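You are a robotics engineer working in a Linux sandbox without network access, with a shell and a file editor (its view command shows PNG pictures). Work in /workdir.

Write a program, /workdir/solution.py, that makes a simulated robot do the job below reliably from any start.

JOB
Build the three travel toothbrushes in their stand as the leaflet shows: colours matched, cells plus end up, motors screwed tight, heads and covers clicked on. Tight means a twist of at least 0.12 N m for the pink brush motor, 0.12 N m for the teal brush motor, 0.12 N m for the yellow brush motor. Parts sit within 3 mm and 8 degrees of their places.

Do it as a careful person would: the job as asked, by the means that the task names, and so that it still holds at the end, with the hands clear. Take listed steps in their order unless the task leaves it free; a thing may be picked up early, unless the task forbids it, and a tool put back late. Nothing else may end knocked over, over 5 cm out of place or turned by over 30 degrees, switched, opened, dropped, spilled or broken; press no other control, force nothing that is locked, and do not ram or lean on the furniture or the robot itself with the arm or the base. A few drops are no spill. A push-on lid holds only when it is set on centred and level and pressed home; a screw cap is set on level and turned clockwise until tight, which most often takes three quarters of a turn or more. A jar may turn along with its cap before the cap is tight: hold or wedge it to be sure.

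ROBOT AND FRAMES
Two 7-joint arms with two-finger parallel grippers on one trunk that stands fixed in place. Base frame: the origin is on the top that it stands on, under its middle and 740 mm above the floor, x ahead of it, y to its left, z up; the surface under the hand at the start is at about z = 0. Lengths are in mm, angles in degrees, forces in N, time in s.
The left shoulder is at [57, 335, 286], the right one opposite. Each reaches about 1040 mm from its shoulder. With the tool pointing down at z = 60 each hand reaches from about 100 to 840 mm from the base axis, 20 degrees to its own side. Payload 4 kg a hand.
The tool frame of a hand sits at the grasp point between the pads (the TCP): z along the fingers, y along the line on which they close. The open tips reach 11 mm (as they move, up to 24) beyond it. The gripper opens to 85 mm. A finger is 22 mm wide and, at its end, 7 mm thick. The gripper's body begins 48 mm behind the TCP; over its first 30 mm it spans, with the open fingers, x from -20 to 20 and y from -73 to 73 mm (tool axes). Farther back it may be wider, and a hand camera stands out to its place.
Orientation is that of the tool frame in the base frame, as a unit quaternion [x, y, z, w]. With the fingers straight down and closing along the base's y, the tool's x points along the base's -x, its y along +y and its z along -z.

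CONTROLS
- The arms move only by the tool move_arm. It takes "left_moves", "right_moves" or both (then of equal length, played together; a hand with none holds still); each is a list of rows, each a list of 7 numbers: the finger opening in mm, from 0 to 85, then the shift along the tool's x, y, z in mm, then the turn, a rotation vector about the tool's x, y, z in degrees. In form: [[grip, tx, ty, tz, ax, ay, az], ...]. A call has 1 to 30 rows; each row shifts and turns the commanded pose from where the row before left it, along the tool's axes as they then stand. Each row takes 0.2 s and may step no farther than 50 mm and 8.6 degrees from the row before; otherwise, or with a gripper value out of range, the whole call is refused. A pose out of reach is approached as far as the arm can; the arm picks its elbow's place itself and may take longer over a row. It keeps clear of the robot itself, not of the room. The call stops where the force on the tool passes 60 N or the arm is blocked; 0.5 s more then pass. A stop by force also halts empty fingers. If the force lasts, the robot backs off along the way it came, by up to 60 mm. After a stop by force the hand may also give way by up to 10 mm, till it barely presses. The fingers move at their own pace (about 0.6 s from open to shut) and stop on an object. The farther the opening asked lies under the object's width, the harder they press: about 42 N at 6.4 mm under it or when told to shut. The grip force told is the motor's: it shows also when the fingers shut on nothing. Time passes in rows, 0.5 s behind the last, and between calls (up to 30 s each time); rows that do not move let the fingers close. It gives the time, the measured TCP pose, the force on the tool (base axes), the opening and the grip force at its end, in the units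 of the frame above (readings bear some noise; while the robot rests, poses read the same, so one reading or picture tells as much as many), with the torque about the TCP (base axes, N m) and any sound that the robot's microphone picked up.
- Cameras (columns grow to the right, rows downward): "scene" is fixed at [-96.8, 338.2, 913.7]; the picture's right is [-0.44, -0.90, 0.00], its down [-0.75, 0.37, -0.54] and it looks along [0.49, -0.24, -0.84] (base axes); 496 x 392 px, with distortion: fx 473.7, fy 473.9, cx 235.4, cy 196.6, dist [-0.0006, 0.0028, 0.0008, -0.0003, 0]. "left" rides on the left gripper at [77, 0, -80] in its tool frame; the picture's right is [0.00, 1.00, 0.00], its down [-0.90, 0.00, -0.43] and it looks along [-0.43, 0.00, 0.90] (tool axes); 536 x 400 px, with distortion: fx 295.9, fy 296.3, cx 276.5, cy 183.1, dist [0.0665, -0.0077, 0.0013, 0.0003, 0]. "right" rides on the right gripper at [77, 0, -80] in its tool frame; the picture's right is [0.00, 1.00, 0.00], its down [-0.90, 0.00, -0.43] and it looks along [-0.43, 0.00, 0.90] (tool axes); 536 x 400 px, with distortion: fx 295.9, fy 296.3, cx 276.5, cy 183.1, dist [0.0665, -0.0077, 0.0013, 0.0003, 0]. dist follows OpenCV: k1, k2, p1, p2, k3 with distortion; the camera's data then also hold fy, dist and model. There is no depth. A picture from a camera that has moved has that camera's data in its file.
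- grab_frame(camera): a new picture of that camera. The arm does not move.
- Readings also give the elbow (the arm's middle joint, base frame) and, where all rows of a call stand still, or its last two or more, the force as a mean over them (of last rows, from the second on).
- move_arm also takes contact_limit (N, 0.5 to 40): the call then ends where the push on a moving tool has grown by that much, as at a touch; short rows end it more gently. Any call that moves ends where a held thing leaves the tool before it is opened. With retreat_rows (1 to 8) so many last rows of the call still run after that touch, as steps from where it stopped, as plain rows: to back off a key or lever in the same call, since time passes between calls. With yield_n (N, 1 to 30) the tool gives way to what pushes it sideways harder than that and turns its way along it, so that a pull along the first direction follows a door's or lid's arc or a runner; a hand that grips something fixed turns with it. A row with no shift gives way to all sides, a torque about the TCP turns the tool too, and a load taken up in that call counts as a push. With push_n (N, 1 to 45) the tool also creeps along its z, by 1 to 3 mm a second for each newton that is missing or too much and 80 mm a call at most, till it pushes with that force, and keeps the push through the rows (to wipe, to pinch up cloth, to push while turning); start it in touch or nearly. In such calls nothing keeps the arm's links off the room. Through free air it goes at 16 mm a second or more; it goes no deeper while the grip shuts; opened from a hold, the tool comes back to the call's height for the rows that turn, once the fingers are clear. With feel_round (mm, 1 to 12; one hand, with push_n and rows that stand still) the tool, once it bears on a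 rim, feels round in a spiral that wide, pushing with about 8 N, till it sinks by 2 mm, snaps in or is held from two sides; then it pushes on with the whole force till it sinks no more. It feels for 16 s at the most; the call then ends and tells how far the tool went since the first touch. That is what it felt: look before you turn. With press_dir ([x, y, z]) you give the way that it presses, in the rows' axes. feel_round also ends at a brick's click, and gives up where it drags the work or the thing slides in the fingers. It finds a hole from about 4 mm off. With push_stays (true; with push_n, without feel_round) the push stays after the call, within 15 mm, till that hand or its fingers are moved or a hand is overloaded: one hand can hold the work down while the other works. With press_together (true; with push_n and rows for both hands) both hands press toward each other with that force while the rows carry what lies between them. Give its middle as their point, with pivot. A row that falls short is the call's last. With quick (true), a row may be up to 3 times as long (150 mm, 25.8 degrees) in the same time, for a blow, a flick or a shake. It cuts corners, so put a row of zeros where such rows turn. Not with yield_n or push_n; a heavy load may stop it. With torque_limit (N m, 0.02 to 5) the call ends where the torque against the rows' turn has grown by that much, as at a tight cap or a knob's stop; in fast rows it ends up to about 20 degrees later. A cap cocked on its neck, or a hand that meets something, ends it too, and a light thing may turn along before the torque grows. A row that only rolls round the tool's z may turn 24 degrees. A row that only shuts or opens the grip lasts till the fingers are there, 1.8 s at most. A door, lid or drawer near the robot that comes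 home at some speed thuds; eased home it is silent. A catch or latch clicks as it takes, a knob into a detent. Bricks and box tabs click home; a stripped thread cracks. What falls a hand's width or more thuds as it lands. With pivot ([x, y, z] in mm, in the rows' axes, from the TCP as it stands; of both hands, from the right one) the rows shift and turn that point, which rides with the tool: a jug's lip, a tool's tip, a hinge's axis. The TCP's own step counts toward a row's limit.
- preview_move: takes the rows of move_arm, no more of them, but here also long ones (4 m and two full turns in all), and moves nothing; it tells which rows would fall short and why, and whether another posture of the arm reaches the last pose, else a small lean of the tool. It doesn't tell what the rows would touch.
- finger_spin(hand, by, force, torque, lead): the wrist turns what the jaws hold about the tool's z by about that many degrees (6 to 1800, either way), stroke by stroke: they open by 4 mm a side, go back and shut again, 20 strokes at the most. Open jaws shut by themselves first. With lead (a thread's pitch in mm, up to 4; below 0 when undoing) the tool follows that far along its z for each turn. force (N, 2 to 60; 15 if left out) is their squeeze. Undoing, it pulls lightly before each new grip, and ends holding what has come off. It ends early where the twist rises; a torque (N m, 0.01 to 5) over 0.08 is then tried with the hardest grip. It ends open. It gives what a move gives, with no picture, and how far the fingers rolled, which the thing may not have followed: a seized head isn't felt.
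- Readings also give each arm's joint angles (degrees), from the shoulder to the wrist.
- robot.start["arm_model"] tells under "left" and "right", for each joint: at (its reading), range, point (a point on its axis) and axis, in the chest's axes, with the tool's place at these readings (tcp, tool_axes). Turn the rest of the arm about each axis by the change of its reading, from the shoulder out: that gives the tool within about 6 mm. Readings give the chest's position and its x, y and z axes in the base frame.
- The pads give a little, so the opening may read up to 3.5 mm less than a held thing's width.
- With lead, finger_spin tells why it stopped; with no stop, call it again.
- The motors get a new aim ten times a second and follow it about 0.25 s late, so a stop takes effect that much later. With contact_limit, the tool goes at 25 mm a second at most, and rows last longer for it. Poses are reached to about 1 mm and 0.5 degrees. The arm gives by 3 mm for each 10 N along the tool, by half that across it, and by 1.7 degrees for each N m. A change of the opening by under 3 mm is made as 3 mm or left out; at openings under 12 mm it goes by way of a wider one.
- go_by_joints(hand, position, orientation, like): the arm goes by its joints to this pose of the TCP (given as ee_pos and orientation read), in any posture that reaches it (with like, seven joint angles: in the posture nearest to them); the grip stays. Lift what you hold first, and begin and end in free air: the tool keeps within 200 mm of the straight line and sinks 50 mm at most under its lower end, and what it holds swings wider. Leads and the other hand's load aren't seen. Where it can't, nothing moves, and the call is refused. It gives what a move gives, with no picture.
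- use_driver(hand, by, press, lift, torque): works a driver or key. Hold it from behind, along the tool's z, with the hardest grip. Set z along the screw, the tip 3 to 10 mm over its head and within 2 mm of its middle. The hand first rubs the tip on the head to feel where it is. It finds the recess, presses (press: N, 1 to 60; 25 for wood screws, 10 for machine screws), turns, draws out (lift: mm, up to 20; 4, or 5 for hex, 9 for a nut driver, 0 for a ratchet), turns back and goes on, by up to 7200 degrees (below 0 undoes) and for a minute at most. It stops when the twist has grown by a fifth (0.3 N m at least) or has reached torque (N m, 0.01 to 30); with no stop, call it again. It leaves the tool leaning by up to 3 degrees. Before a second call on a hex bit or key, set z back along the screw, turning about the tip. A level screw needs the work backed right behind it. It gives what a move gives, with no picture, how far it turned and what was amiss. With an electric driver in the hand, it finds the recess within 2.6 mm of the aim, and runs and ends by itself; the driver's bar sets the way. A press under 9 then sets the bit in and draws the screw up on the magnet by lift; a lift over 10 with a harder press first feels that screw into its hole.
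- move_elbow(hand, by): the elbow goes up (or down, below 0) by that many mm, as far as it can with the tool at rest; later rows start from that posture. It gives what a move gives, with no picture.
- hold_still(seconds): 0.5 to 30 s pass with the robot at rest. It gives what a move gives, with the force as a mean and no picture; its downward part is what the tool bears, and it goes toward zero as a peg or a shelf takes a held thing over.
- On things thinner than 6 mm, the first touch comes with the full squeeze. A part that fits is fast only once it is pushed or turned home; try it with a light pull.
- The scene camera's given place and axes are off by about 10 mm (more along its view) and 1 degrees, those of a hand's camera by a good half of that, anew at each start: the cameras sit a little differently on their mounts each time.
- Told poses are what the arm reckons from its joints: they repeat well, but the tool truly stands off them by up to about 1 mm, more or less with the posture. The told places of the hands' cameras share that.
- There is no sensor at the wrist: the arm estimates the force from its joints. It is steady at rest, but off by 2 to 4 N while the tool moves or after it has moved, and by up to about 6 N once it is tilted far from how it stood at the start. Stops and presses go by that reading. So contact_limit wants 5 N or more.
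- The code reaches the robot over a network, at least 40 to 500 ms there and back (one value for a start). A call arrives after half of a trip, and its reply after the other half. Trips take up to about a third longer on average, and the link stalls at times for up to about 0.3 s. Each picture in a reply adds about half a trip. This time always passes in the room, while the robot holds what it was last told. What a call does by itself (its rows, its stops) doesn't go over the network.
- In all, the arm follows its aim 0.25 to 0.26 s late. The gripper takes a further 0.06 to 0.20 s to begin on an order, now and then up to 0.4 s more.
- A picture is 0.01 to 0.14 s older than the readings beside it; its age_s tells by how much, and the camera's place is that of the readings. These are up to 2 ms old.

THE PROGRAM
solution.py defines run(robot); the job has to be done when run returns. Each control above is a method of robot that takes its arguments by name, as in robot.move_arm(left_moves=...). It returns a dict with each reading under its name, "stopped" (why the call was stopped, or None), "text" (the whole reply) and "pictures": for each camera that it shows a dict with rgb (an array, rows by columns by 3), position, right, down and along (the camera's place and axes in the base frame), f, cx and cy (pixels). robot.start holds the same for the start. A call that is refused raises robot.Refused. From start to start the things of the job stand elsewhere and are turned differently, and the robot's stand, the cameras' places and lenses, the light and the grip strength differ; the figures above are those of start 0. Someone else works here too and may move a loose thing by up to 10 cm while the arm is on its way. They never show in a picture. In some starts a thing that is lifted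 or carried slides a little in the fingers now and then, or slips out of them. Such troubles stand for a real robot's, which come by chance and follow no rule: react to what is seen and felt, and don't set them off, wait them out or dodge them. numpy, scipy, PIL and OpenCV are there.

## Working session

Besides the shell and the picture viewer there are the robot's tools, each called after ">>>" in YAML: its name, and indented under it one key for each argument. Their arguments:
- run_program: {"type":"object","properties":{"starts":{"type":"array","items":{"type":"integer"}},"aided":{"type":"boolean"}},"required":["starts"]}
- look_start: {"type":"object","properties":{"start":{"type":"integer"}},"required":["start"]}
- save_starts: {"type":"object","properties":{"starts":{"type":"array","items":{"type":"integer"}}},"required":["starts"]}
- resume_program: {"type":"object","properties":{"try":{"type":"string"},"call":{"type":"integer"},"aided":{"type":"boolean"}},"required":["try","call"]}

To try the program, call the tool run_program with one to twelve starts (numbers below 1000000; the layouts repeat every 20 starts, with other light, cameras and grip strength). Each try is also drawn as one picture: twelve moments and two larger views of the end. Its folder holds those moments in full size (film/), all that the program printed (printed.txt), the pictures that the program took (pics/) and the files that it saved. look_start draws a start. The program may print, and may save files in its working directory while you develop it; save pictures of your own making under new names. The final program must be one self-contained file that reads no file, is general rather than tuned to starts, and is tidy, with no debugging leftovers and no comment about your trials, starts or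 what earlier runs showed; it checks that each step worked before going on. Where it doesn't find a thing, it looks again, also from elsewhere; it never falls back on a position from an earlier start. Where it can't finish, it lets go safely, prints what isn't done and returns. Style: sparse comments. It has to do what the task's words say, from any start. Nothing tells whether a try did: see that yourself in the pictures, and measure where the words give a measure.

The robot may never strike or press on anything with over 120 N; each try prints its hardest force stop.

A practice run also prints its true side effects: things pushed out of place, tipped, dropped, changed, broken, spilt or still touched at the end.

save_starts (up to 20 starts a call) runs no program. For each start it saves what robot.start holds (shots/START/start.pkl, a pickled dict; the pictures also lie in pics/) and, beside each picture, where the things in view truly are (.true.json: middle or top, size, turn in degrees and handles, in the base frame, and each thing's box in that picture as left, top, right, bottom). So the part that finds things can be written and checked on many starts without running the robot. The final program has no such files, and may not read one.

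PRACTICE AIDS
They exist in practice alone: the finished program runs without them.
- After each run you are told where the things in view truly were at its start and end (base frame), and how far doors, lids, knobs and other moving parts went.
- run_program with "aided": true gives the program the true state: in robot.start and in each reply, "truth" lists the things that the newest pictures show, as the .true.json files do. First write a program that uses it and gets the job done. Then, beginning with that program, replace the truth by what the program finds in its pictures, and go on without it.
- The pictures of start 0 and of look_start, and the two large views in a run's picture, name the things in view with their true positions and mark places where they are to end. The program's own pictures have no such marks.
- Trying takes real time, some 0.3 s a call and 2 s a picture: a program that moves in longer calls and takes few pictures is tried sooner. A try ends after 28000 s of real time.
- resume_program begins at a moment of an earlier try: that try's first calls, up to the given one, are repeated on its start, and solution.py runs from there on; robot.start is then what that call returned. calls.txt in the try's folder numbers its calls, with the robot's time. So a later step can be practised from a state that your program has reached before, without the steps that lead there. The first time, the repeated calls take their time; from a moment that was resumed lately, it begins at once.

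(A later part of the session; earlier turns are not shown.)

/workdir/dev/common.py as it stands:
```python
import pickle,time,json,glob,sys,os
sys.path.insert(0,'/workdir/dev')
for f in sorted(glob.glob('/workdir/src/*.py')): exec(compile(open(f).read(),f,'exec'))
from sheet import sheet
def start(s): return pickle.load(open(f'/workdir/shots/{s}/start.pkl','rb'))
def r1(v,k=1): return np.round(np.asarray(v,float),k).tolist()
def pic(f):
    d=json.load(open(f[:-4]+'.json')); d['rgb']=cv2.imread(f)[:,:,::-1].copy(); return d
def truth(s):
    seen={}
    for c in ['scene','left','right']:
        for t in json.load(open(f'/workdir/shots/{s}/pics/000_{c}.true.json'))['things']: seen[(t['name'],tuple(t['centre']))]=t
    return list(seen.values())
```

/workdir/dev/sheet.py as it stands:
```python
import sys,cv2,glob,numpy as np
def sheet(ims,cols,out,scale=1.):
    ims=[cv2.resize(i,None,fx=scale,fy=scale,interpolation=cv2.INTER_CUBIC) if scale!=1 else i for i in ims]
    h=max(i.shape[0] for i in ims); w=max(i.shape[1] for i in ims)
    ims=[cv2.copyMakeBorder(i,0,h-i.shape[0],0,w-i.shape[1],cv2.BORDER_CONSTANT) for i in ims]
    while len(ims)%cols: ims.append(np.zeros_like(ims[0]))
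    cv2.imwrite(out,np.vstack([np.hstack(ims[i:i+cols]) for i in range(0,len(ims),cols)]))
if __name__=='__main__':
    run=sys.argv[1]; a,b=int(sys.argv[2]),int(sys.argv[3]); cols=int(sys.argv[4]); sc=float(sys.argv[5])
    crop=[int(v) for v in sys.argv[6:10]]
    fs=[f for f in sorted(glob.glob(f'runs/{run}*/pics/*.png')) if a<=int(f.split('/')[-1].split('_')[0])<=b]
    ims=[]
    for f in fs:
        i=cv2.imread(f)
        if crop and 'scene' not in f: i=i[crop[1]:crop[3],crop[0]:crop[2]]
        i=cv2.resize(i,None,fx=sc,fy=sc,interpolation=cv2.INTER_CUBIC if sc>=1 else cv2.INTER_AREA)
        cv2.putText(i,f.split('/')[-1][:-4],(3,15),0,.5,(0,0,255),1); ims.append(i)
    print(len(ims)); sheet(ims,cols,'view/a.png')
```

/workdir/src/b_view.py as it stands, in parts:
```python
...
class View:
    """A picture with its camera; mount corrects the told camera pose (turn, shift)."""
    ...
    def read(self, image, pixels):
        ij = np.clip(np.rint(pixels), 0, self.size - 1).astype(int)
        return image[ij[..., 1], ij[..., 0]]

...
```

View /workdir/view/a.png

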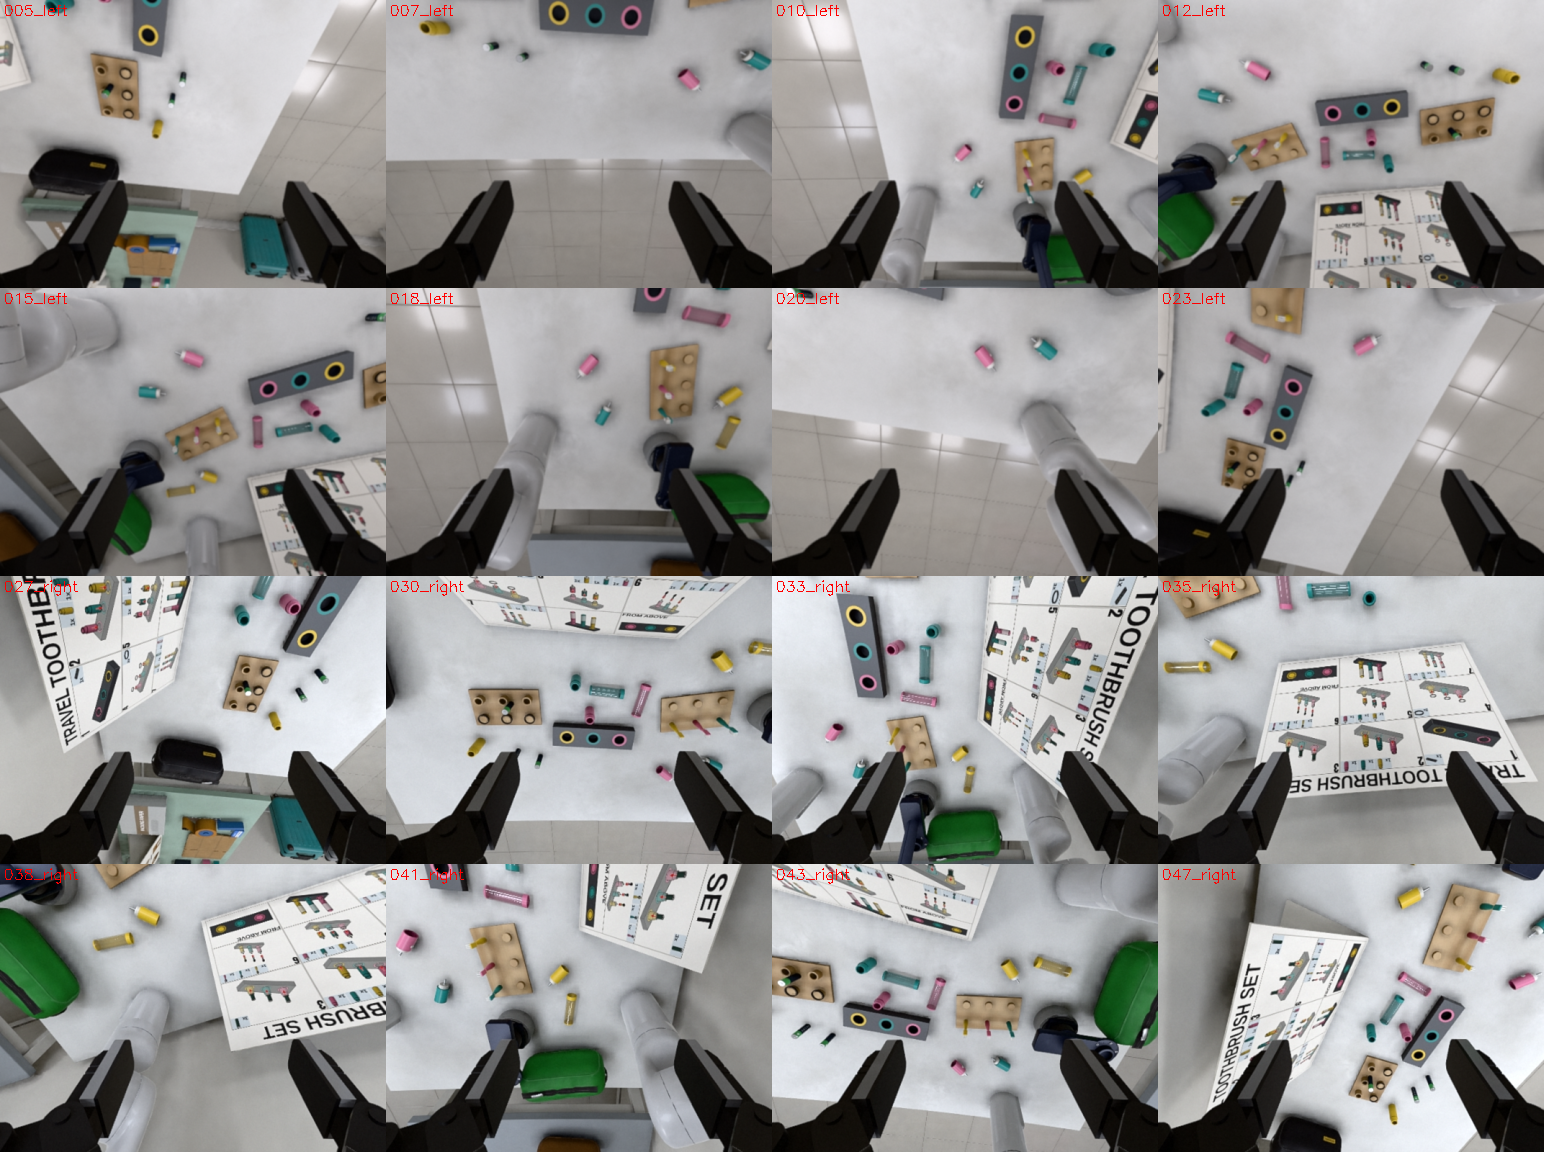

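```bash
cd /workdir && python dev/sheet.py 020_start5 1 999 4 0.72; cp view/a.png view/b.png; python dev/sheet.py 020_start7 1 999 4 0.72
```

```text
16
16
```

View /workdir/view/b.png

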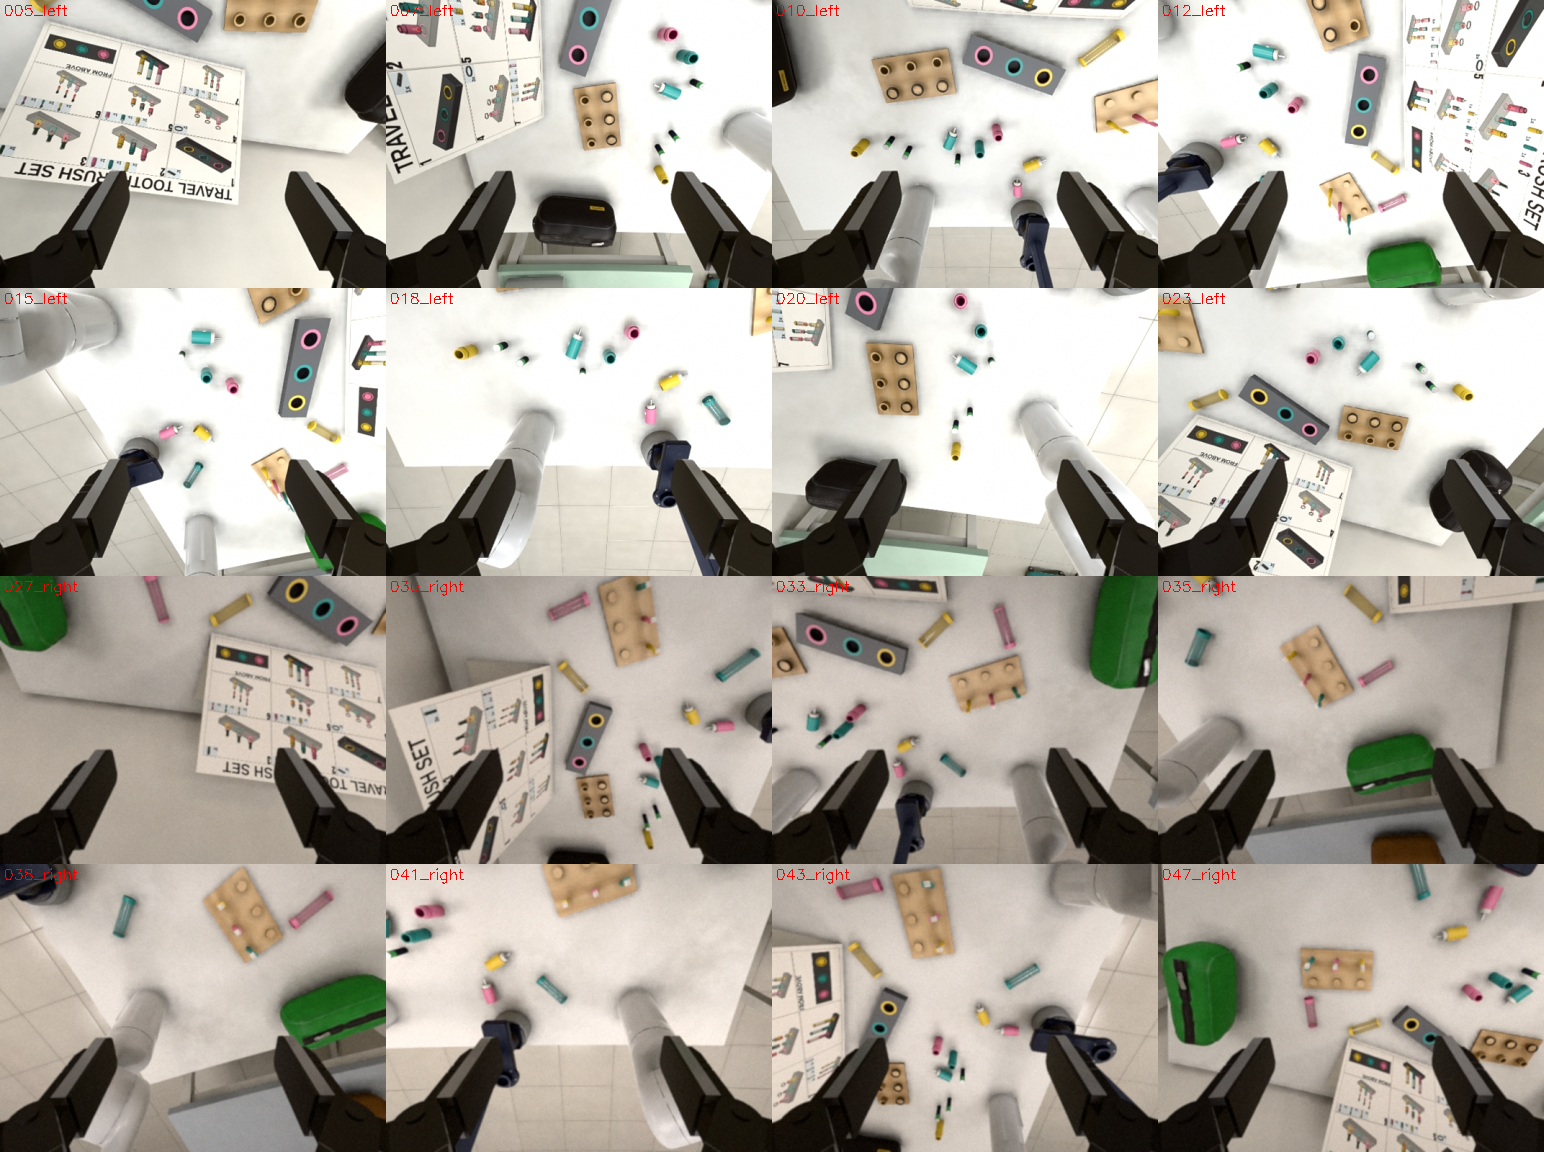

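View /workdir/view/a.png

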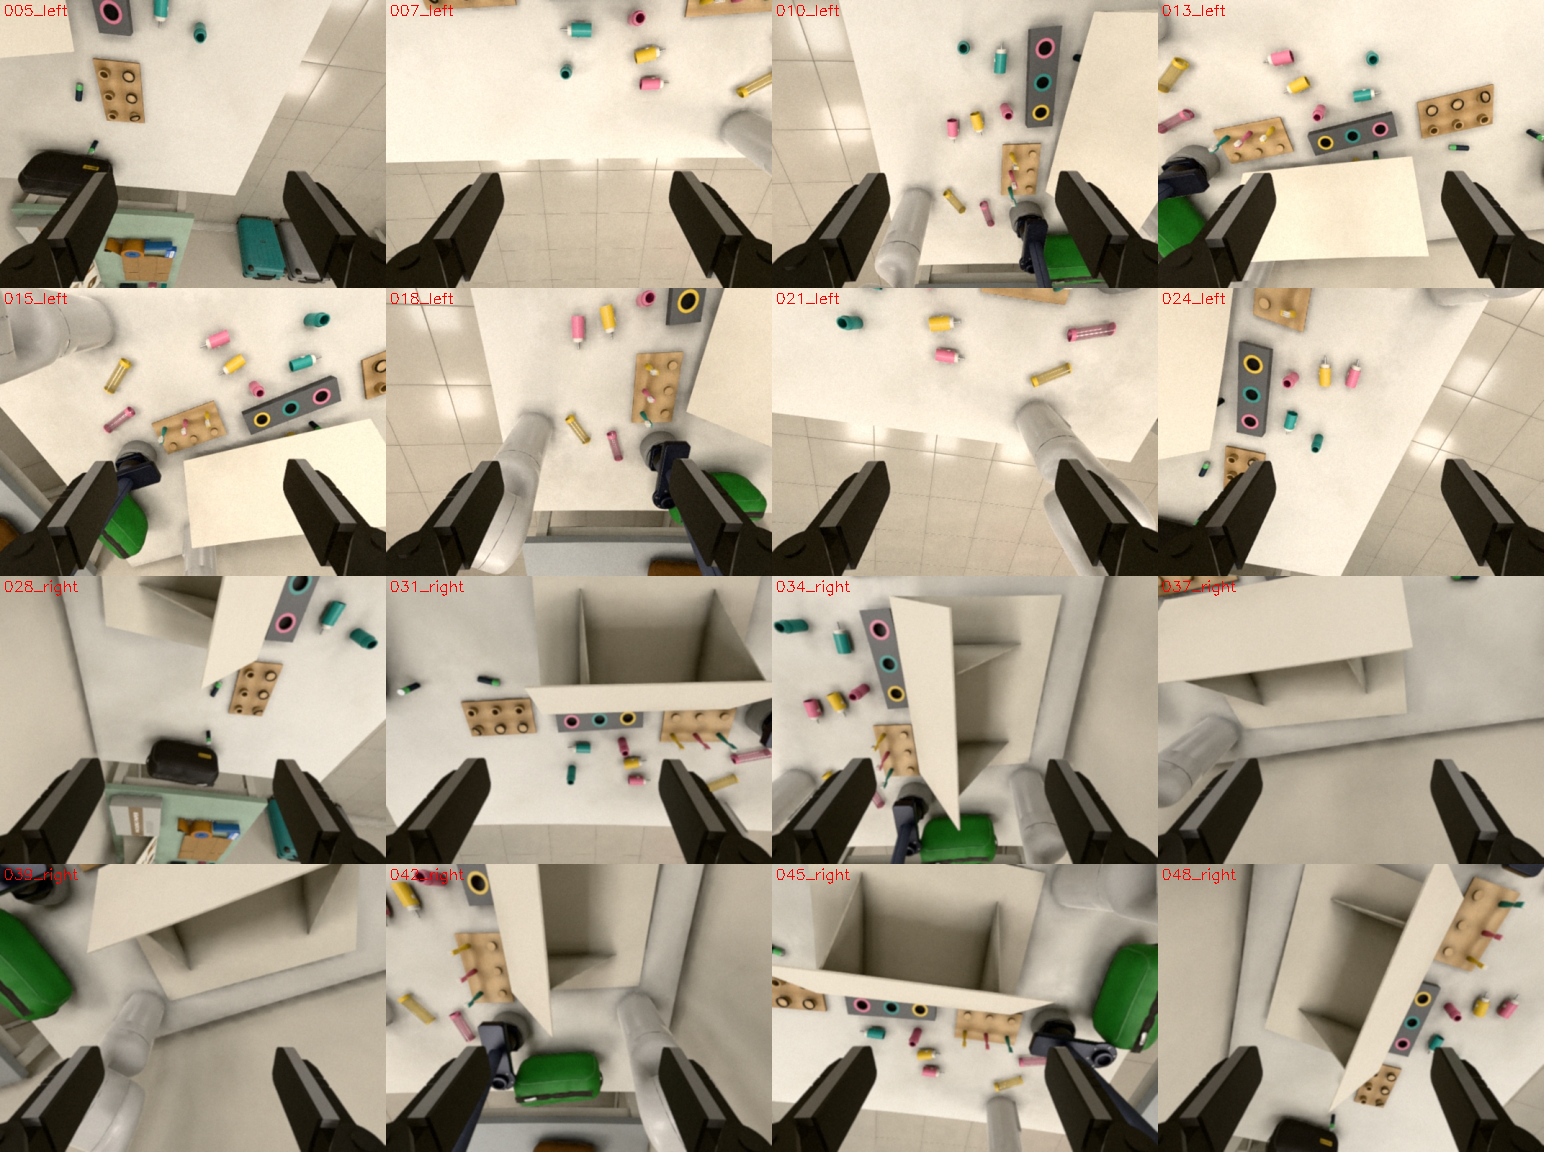

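```bash
cd /workdir && cat > dev/t_col.py <<'EOF'
exec(open('dev/common.py').read())
def balance(rgb):
    px=rgb[::4,::4].reshape(-1,3).astype(float); top=px.max(1); low=px.min(1)
    g=px[(top-low<0.22*top)&(top>90)&(top<250)]
    gain=np.median(g/g.mean(1,keepdims=True),0); return gain,np.percentile(px.mean(1),75)
res={}
for s in range(20):
  for c in ('left','right'):
    p=start(s)['pictures'][c]; v=View(p); gain,lev=balance(v.rgb)
    hsv=cv2.cvtColor((v.rgb/gain/255).astype(np.float32),cv2.COLOR_RGB2HSV)
    print(s,c,r1(gain,2),round(lev),end=' | ')
    for t in json.load(open(f'shots/{s}/pics/000_{c}.true.json'))['things']:
        k=[x for x in t if 'box' in x][0]; l,tp,r,b=[int(x) for x in t[k]]
        reg=hsv[max(tp,0):b,max(l,0):r].reshape(-1,3)
        if len(reg)<100: continue
        n=t['name'].split(); key=n[0]+' '+n[-1]
        H={'pink':335,'teal':178,'yellow':48,'battery':125,'black':33}.get(n[0])
        if H is None: continue
        d=(reg[:,0]-H+180)%360-180; m=(abs(d)<(30 if n[0]!='yellow' else 22))&(reg[:,1]>0.2)&(reg[:,2]>.15)
        if m.sum()>30: res.setdefault(key,[]).append([np.median(d[m])+H,*np.percentile(reg[m,1],[25,50,90]),np.median(reg[m,2])*255/lev])
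print()
for k,v in sorted(res.items()):
    v=np.array(v); print(k,len(v),'hue',r1(np.percentile(v[:,0],[3,50,97])),'s25',r1(np.percentile(v[:,1],[3,50,97]),2),'s50',r1(np.percentile(v[:,2],[3,50,97]),2),'s90',r1(np.percentile(v[:,3],[3,50,97]),2),'v',r1(np.percentile(v[:,4],[3,50,97]),2))
EOF
python dev/t_col.py; python - <<'EOF'
import pickle
S=pickle.load(open('/workdir/runs/020_start0/shots.pkl','rb')); print(S[3].keys()); print(S[3]['truth'][0] if isinstance(S[3]['truth'],list) else S[3]['truth']); print(S[3]['read'].keys())
EOF
```

```text
0 left [1.0, 1.0, 1.0] 189 | dict_keys(['position', 'right', 'down', 'along', 'f', 'cx', 'cy', 'fy', 'dist', 'model', 'age_s', 'rgb', 'side', 'truth', 'read', 'other'])
{'name': 'stone toothbrush stand', 'centre': [438.0, 73.0, 12.0], 'size': [216.0, 60.0, 24.0], 'yaw': -4.0, 'tilt': 0, 'foot_top_z': [0.0, 24.0]}
dict_keys(['stopped', 't', 'left_ee_pos', 'left_orientation', 'left_contact_force', 'left_moment', 'left_grip_width', 'left_gripper_force', 'left_joint angles', 'left_elbow', 'right_ee_pos', 'right_orientation', 'right_contact_force', 'right_moment', 'right_grip_width', 'right_gripper_force', 'right_joint angles', 'right_elbow', 'chest position', 'chest axes'])Traceback (most recent call last):
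  File "/workdir/dev/t_col.py", line 13, in <module>
    k=[x for x in t if 'box' in x][0]; l,tp,r,b=[int(x) for x in t[k]]
      ~~~~~~~~~~~~~~~~~~~~~~~~~~~~^^^
IndexError: list index out of range
```

```bash
cd /workdir && ls -la . src dev && cat src/a_geom.py src/b_view.py
```

```text
.:
total 60
drwxr-xr-x  9 agent agent  4096 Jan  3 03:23 .
drwxr-xr-x 22 root  root   4096 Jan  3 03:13 ..
drwxr-xr-x  2 agent agent  4096 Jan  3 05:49 dev
drwxr-xr-x  2 agent agent  4096 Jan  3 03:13 pics
drwxr-xr-x 24 agent agent  4096 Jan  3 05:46 runs
drwxr-xr-x 22 agent agent  4096 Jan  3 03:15 shots
-rw-r--r--  1 agent agent 21992 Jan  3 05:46 solution.py
drwxr-xr-x  2 agent agent  4096 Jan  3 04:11 src
drwxr-xr-x  3 agent agent  4096 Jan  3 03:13 start0
drwxr-xr-x  2 agent agent  4096 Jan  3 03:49 view

dev:
total 68
drwxr-xr-x 2 agent agent 4096 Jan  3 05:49 .
drwxr-xr-x 9 agent agent 4096 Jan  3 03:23 ..
-rw-r--r-- 1 agent agent 3330 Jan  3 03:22 cal0.py
-rw-r--r-- 1 agent agent  648 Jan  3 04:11 common.py
-rwxr-xr-x 1 agent agent   97 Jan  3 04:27 exp.sh
-rw-r--r-- 1 agent agent 4314 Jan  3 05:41 lab.py
-rw-r--r-- 1 agent agent 2464 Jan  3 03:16 lib0.py
-rw-r--r-- 1 agent agent  176 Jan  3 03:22 m0.npy
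-rw-r--r-- 1 agent agent 1475 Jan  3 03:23 meas.py
-rw-r--r-- 1 agent agent  715 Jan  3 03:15 mont.py
-rw-r--r-- 1 agent agent 1130 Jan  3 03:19 sheet.py
-rw-r--r-- 1 agent agent 1451 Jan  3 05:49 t_col.py
-rw-r--r-- 1 agent agent 1722 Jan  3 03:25 t_fit.py
-rw-r--r-- 1 agent agent 1433 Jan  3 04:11 t_kin.py
-rw-r--r-- 1 agent agent  648 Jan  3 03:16 tab.py
-rw-r--r-- 1 agent agent  602 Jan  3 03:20 z.py

src:
total 32
drwxr-xr-x 2 agent agent 4096 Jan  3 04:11 .
drwxr-xr-x 9 agent agent 4096 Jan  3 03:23 ..
-rw-r--r-- 1 agent agent 1535 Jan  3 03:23 a_geom.py
-rw-r--r-- 1 agent agent 2671 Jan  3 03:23 b_view.py
-rw-r--r-- 1 agent agent 7885 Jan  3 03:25 c_fit.py
-rw-r--r-- 1 agent agent 4539 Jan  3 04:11 d_kin.py
"""Builds the three travel toothbrushes in their stand, step by step as the leaflet shows.

Lengths are in mm. A pose is a point and a rotation matrix in the base frame.
"""
import itertools

import cv2
import numpy as np
from scipy.ndimage import map_coordinates
from scipy.optimize import least_squares
from scipy.spatial.transform import Rotation

UP = np.array([0.0, 0.0, 1.0])
COLOURS = ("pink", "teal", "yellow")


class Trouble(Exception):
    """A step that did not work out."""


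def norm(v):
    return np.linalg.norm(v, axis=-1)


def unit(v):
    v = np.asarray(v, float)
    return v / (np.linalg.norm(v, axis=-1, keepdims=True) + 1e-12)


def at(p, z):
    return np.array([p[0], p[1], z], float)


def heading(degrees):
    a = np.radians(degrees)
    return np.stack([np.cos(a), np.sin(a), 0 * a], -1)


def bearing(v):
    return float(np.degrees(np.arctan2(v[1], v[0])))


def turn(axis, degrees):
    return Rotation.from_rotvec(unit(axis) * degrees, degrees=True).as_matrix()


def angle(a, b):
    return float(np.degrees(np.arccos(np.clip(unit(a) @ unit(b), -1, 1))))


def across(axis):
    """Two unit vectors square to the axis and to each other."""
    u = unit(np.cross(UP if abs(axis[2]) < 0.9 else [0.0, 1.0, 0.0], axis))
    return u, np.cross(axis, u)


def hand_frame(yaw, lean=0.0):
    """Fingers down with the camera facing along yaw; a lean tips the fingers that way too."""
    ahead = heading(yaw)
    side = np.cross(UP, ahead)
    return turn(side, -lean) @ np.column_stack([-ahead, side, -UP])


# ---------------------------------------------------------------- pictures

CUES = {
    "pink": (1.0, -1.0, 0.0),
    "teal": (-1.0, 0.5, 0.5),
    "yellow": (0.4, 0.6, -1.0),
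    "green": (-0.5, 1.0, -0.5),
    "dark": (-0.33, -0.33, -0.33),
    "light": (0.33, 0.33, 0.33),
}


class View:
    """A picture with its camera; mount corrects the told camera pose (turn, shift)."""

    def __init__(self, pic, mount=np.zeros(6)):
        self.pic = pic
        self.rgb = pic["rgb"]
        self.size = np.array(self.rgb.shape[1::-1])
        u, _, vt = np.linalg.svd(np.column_stack([pic["right"], pic["down"], pic["along"]]))
        self.told = u @ vt
        self.focal = np.array([pic["f"], pic.get("fy", pic["f"])])
        self.centre = np.array([pic["cx"], pic["cy"]])
        self.dist = np.asarray(pic.get("dist", np.zeros(5)), float)
        self.hidden = None
        self.cues = {}
        self.remount(mount)

    def remount(self, mount):
        self.R = self.told @ Rotation.from_rotvec(mount[:3], degrees=True).as_matrix()
        self.eye = np.asarray(self.pic["position"], float) + self.told @ mount[3:]
        return self

    def project(self, points):
        c = (np.asarray(points, float) - self.eye) @ self.R
        depth = np.maximum(c[..., 2], 1e-3)
        x, y = c[..., 0] / depth, c[..., 1] / depth
        k1, k2, p1, p2, k3 = self.dist
        r2 = np.minimum(x * x + y * y, 3.0)
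        f = 1 + r2 * (k1 + r2 * (k2 + r2 * k3))
        d = np.stack([x * f + 2 * p1 * x * y + p2 * (r2 + 2 * x * x),
                      y * f + p1 * (r2 + 2 * y * y) + 2 * p2 * x * y], -1)
        return d * self.focal + self.centre

    def rays(self, pixels):
        pixels = np.asarray(pixels, float)
        flat = ((pixels - self.centre) / self.focal).reshape(-1, 1, 2)
        xy = cv2.undistortPoints(flat, np.eye(3), self.dist).reshape(pixels.shape)
        return unit(np.concatenate([xy, np.ones_like(xy[..., :1])], -1) @ self.R.T)

    def on_level(self, pixels, z):
        d = self.rays(pixels)
        return self.eye + d * ((z - self.eye[2]) / np.minimum(d[..., 2:], -1e-3))

    def shows(self, pixels, border=3):
        inside = ((pixels > border) & (pixels < self.size - 1 - border)).all(-1)
        if self.hidden is None:
            return inside
        return inside & ~self.read(self.hidden, pixels)

    def read(self, image, pixels):
        ij = np.clip(np.rint(pixels), 0, self.size - 1).astype(int)
        return image[ij[..., 1], ij[..., 0]]

    def cue(self, name):
        if name not in self.cues:
            self.cues[name] = self.rgb.astype(np.float32) @ np.float32(CUES[name])
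        return self.cues[name]
```

```bash
cd /workdir && cat src/c_fit.py src/d_kin.py
```

```text
# ---------------------------------------------------------------- fitting outlines

# Round parts as stacks of cones (height, radius, height, radius, cue); "own" is the part's colour.
# Rims are further circles to be seen (height, radius, cue, sign: 1 if the cue lies inside).
SHAPES = {
    "socket": dict(cones=[], rims=[(0, 19.0, "own", 1), (0, 13.85, "own", -1)]),
    "handle": dict(cones=[(0, 11.8, 44, 12.5, "own"), (44, 10.3, 58, 10.3, "own")],
                   rims=[(58, 7.7, "dark", 1)]),
    "cell": dict(cones=[(0, 6.9, 34, 6.9, "dark"), (34, 6.9, 49, 6.9, "green")], rims=[]),
    "ring": dict(cones=[(0.6, 13.4, 3.4, 13.4, "dark")], rims=[]),
    "motor": dict(cones=[(0, 12.7, 41, 12.7, "own"), (41, 10.1, 49, 10.1, None), (49, 2, 63, 2, None)], rims=[]),
    "head": dict(cones=[(0, 5.7, 15, 5.8, "own"), (15, 5.8, 38, 3.0, "own"), (38, 3.0, 46, 3.0, None),
                        (46, 7.5, 68, 7.5, None)], rims=[]),
    "cover": dict(cones=[(0, 12.8, 9, 12.8, "own"), (9, 12.6, 81, 12.6, "clear"), (81, 12.8, 84, 12.8, "own")],
                  rims=[]),
}


def pierced(eye, points, base, axis, cone):
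    """Where the line of sight through each point runs through the cone: in front of it, behind it."""
    h0, r0, h1, r1 = cone[:4]
    d = points - eye
    o = eye - base
    oh, dh = o @ axis, d @ axis
    dh = np.where(abs(dh) < 1e-6, 1e-6, dh)
    op, dp = o - oh * axis, d - dh[:, None] * axis
    ta, tb = (h0 - oh) / dh, (h1 - oh) / dh
    t = np.clip(-(dp @ op) / ((dp * dp).sum(1) + 1e-9), np.minimum(ta, tb), np.maximum(ta, tb))
    radius = r0 + (r1 - r0) * (oh + t * dh - h0) / (h1 - h0)
    hit = norm(op + t[:, None] * dp) < radius + 0.3
    return hit & (t <= 1), hit & (t > 1)


def outline(view, shape, base, axis, spacing=1.5):
    """Points of a part's outline, a point just outside of each, and their cues."""
    u, v = across(axis)
    out = []

    def circle(h, r):
        a = np.linspace(0, 2 * np.pi, max(16, int(2 * np.pi * r / spacing)), endpoint=False)[:, None]
        radial = np.cos(a) * u + np.sin(a) * v
        return base + h * axis + r * radial, radial, np.cross(axis, radial)

    def add(points, along, outward, cue, sign, owner):
        for k, cone in enumerate(shape["cones"]):
            if k != owner and len(points):
                front, behind = pierced(view.eye, points, base, axis, cone)
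                if cone[4] == "clear":
                    continue
                keep = ~(front | (behind & (cone[4] in (cue, "green"))))
                points, along, outward = points[keep], along[keep], outward[keep]
        if len(points):
            p = view.project(points)
            t = unit(view.project(points + 0.1 * along) - p)
            n = np.stack([t[:, 1], -t[:, 0]], 1)
            n *= sign * np.sign((n * (view.project(points + 0.1 * outward) - p)).sum(1))[:, None]
            out.append((points, p, n, cue))

    for k, (h0, r0, h1, r1, cue) in enumerate(shape["cones"]):
        if cue in (None, "clear"):
            continue
        for h, r, end in ((h0, r0, -1), (h1, r1, 1)):
            points, radial, tangent = circle(h, r)
            facing = (unit(view.eye - points) * radial).sum(1)
            cap_seen = (view.eye - base - h * axis) @ axis * end > 0
            keep = facing < 0.0 if cap_seen else facing > 0.0
            if cue == "green" and cap_seen and end > 0:
                keep = facing > 0.25
            outward = radial * (-1 if cue == "green" and cap_seen and end > 0 else 1)
            if cap_seen and end < 0 and k > 0:
                continue
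            add(points[keep], tangent[keep], outward[keep], cue, 1, k)
        o = view.eye - base
        flat = o - (o @ axis) * axis
        c = (r0 + (r1 - r0) * (o @ axis - h0) / (h1 - h0)) / max(norm(flat), 1e-6)
        if abs(c) < 0.9:
            s = np.linspace(0, 1, max(2, int((h1 - h0) / spacing)) + 2)[1:-1, None]
            for way in (-1, 1):
                radial = c * unit(flat) + way * np.sqrt(1 - c * c) * np.cross(axis, unit(flat))
                a, b = base + h0 * axis + r0 * radial, base + h1 * axis + r1 * radial
                add(a + s * (b - a), np.tile(unit(b - a), (len(s), 1)), np.tile(radial, (len(s), 1)), cue, 1, k)
    for h, r, cue, sign in shape["rims"]:
        if (view.eye - base - h * axis) @ axis > 0:
            points, radial, tangent = circle(h, r)
            add(points, tangent, radial, cue, sign, len(shape["cones"]) - 1)
    return out


def find_edges(image, pixels, normals, reach):
    """Along each normal, the offset and height of the steepest fall of the image."""
    s = np.arange(-reach - 3.0, reach + 3.01, 0.5)
    q = pixels[:, None] + s[None, :, None] * normals[:, None]
    profile = map_coordinates(image, [q[..., 1], q[..., 0]], order=1, mode="nearest")
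    fall, s = profile[:, :-4] - profile[:, 4:], s[2:-2]
    best = (fall * np.where(abs(s) <= reach, 1 - 0.4 * (s / reach) ** 2, 0)).argmax(1)
    height = fall[np.arange(len(best)), best]
    weight = np.clip(fall - 0.5 * height[:, None], 0, None) * (abs(s - s[best][:, None]) <= 2)
    return (weight * s).sum(1) / (weight.sum(1) + 1e-9), height


class Fit:
    """A part's pose from its outline in some views.

    spread holds how far the start may be off: shifts along, then turns about, the axes of frame.
    """

    def __init__(self, views, shape, colour, base, axis, spread, frame=np.eye(3), reach=8.0, pivot=0.0):
        shape = SHAPES[shape] if isinstance(shape, str) else shape
        base, axis = np.array(base, float), unit(axis)
        spread = np.maximum(np.array(spread, float), 1e-3)
        moved = np.zeros(6)
        self.match, self.count, self.edges = 0.0, 0, []
        while True:
            centre = base + pivot * axis
            rows, gaps, found, self.edges = [], [], [], []
            for view in views:
                for points, pixels, normals, cue in outline(view, shape, base, axis):
                    ok = view.shows(pixels)
                    if not ok.any():
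                        continue
                    points, pixels, normals = points[ok], pixels[ok], normals[ok]
                    gap, height = find_edges(view.cue(colour if cue == "own" else cue), pixels, normals, reach)
                    strong = height > 8
                    steps = [np.tile(e, (len(points), 1)) for e in frame.T]
                    steps += [np.cross(np.radians(e), points - centre) for e in frame.T]
                    rows.append(np.stack([((view.project(points + 0.01 * d) - pixels) * normals).sum(1) / 0.01
                                          for d in steps], 1))
                    gaps.append(gap)
                    found.append(strong)
                    self.edges.append((view, points[strong], (pixels + gap[:, None] * normals)[strong],
                                       normals[strong]))
            if not rows:
                break
            rows, gaps, found = np.vstack(rows), np.concatenate(gaps), np.concatenate(found)
            step = np.zeros(6)
            for scale in (reach, reach / 2, reach / 4, reach / 4):
                weight = 2.0 * found / (1 + ((gaps - rows @ step) / scale) ** 2) ** 2 / max(1, reach / 2)
                normal = rows.T @ (rows * weight[:, None]) + np.diag(spread ** -2)
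                step = np.linalg.solve(normal, rows.T @ (weight * gaps) - moved / spread ** 2)
            moved += step
            axis = Rotation.from_rotvec(frame @ step[3:], degrees=True).apply(axis)
            base = centre + frame @ step[:3] - pivot * axis
            self.count = len(gaps)
            self.match = float((found & (abs(gaps - rows @ step) < 0.9)).mean())
            self.error = np.sqrt(np.diag(np.linalg.inv(normal)))
            if reach <= 2.0:
                break
            reach = max(2.0, reach * 0.62)
        self.base, self.axis, self.moved = base, axis, moved


# ---------------------------------------------------------------- the arms' geometry

def spin(axis, degrees):
    """Rotation matrices about one axis for an array of angles."""
    a = np.radians(degrees)[..., None, None]
    k = np.cross(np.eye(3), axis)
    return np.eye(3) + np.sin(a) * k + (1 - np.cos(a)) * (k @ k)


def zyz(R, flip):
    """Euler angles about z, y, z; flip (1 or -1) is the sign of the middle one."""
    b = flip * np.arccos(np.clip(R[..., 2, 2], -1, 1))
    a = np.arctan2(flip * R[..., 1, 2], flip * R[..., 0, 2])
    c = np.arctan2(flip * R[..., 2, 1], -flip * R[..., 2, 0])
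    return np.degrees(np.stack([a, b, c], -1))


class Chain:
    """Forward and inverse kinematics of one arm, for many postures at once."""

    def __init__(self, start, side):
        model = start["arm_model"][side]
        chest, origin = np.array(start["chest axes"]).T, np.array(start["chest position"])
        self.low, self.high = np.array(model["range"], float).T
        self.axes = unit(np.array(model["axis"]) @ chest.T)
        self.points = np.array(model["point"]) @ chest.T + origin
        u, _, vt = np.linalg.svd(chest @ np.array(model["tool_axes"]).T)
        self.tcp, self.tool = chest @ model["tcp"] + origin, u @ vt
        points, axes, tcp, tool = self.forward(-np.array([model["at"]]))
        self.points, self.axes, self.tcp, self.tool = points[0], axes[0], tcp[0], tool[0]
        self.signs = np.sign([a[1 if k % 2 else 2] for k, a in enumerate(self.axes)])
        self.shoulder = at(self.points[0], self.points[1, 2])
        self.upper, self.fore = np.diff(self.points[1:6:2, 2])
        self.hand = self.tcp[2] - self.points[5, 2]

    def forward(self, q):
        """Points on the joints' axes, the axes, and the tool's pose."""
        R, shift = np.tile(np.eye(3), (len(q), 1, 1)), np.zeros((len(q), 3))
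        points, axes = [], []
        for k in range(7):
            points.append(R @ self.points[k] + shift)
            axes.append(R @ self.axes[k])
            R = R @ spin(self.axes[k], q[:, k])
            shift = points[k] - R @ self.points[k]
        return np.stack(points, 1), np.stack(axes, 1), R @ self.tcp + shift, R @ self.tool

    def follow(self, q, p, R, rounds=3):
        """The nearest postures that bring the tool to these poses, and whether they do."""
        for k in range(rounds + 1):
            points, axes, tcp, tool = self.forward(q)
            miss = np.concatenate([p - tcp, 300 * Rotation.from_matrix(R @ tool.transpose(0, 2, 1)).as_rotvec()], 1)
            if k == rounds:
                return q, norm(miss) < 1.0
            J = np.concatenate([np.cross(axes, tcp[:, None] - points), 300 * axes], 2)
            step = J @ np.linalg.solve(J.transpose(0, 2, 1) @ J + 25 * np.eye(6), miss[..., None])
            q = q + np.degrees(step[..., 0])

    def postures(self, p, R, swivels):
        """Postures for the poses, with the elbow swung from its highest by each swivel; and their poses' numbers."""
        wrist = p - self.hand * R[:, :, 2] - self.shoulder
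        reach = norm(wrist)
        fold = (reach ** 2 - self.upper ** 2 - self.fore ** 2) / (2 * self.upper * self.fore)
        pose, swivel = [g.ravel() for g in np.meshgrid(np.nonzero((fold > -0.85) & (fold < 0.985))[0], swivels)]
        if not len(pose):
            return np.zeros((0, 7)), pose
        wrist, reach, bend = wrist[pose], reach[pose, None], np.degrees(np.arccos(fold[pose]))
        line = wrist / reach
        top = unit(UP - line * line[:, 2:])
        a = np.radians(swivel)[:, None]
        out = np.cos(a) * top + np.sin(a) * np.cross(line, top)
        run = (reach ** 2 + self.upper ** 2 - self.fore ** 2) / (2 * reach)
        z = unit(run * line + np.sqrt(self.upper ** 2 - run ** 2) * out)
        y = self.signs[3] * unit(np.cross(z, line))
        upper = np.stack([np.cross(y, z), y, z], -1)
        fore = upper @ spin(self.axes[3], bend)
        rest = fore.transpose(0, 2, 1) @ R[pose] @ self.tool.T
        q = np.vstack([np.column_stack([zyz(upper, s), bend * self.signs[3], zyz(rest, w)])
                       for s, w in itertools.product((1, -1), repeat=2)]) * self.signs
        pose = np.tile(pose, 4)
        near = self.slack(q) > -4
        if not near.any():
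            return q[near], pose[near]
        q, good = self.follow(q[near], p[pose[near]], R[pose[near]])
        good &= self.slack(q) > 0
        return q[good], pose[near][good]

    def slack(self, q):
        return np.minimum(q - self.low, self.high - q).min(-1)
```

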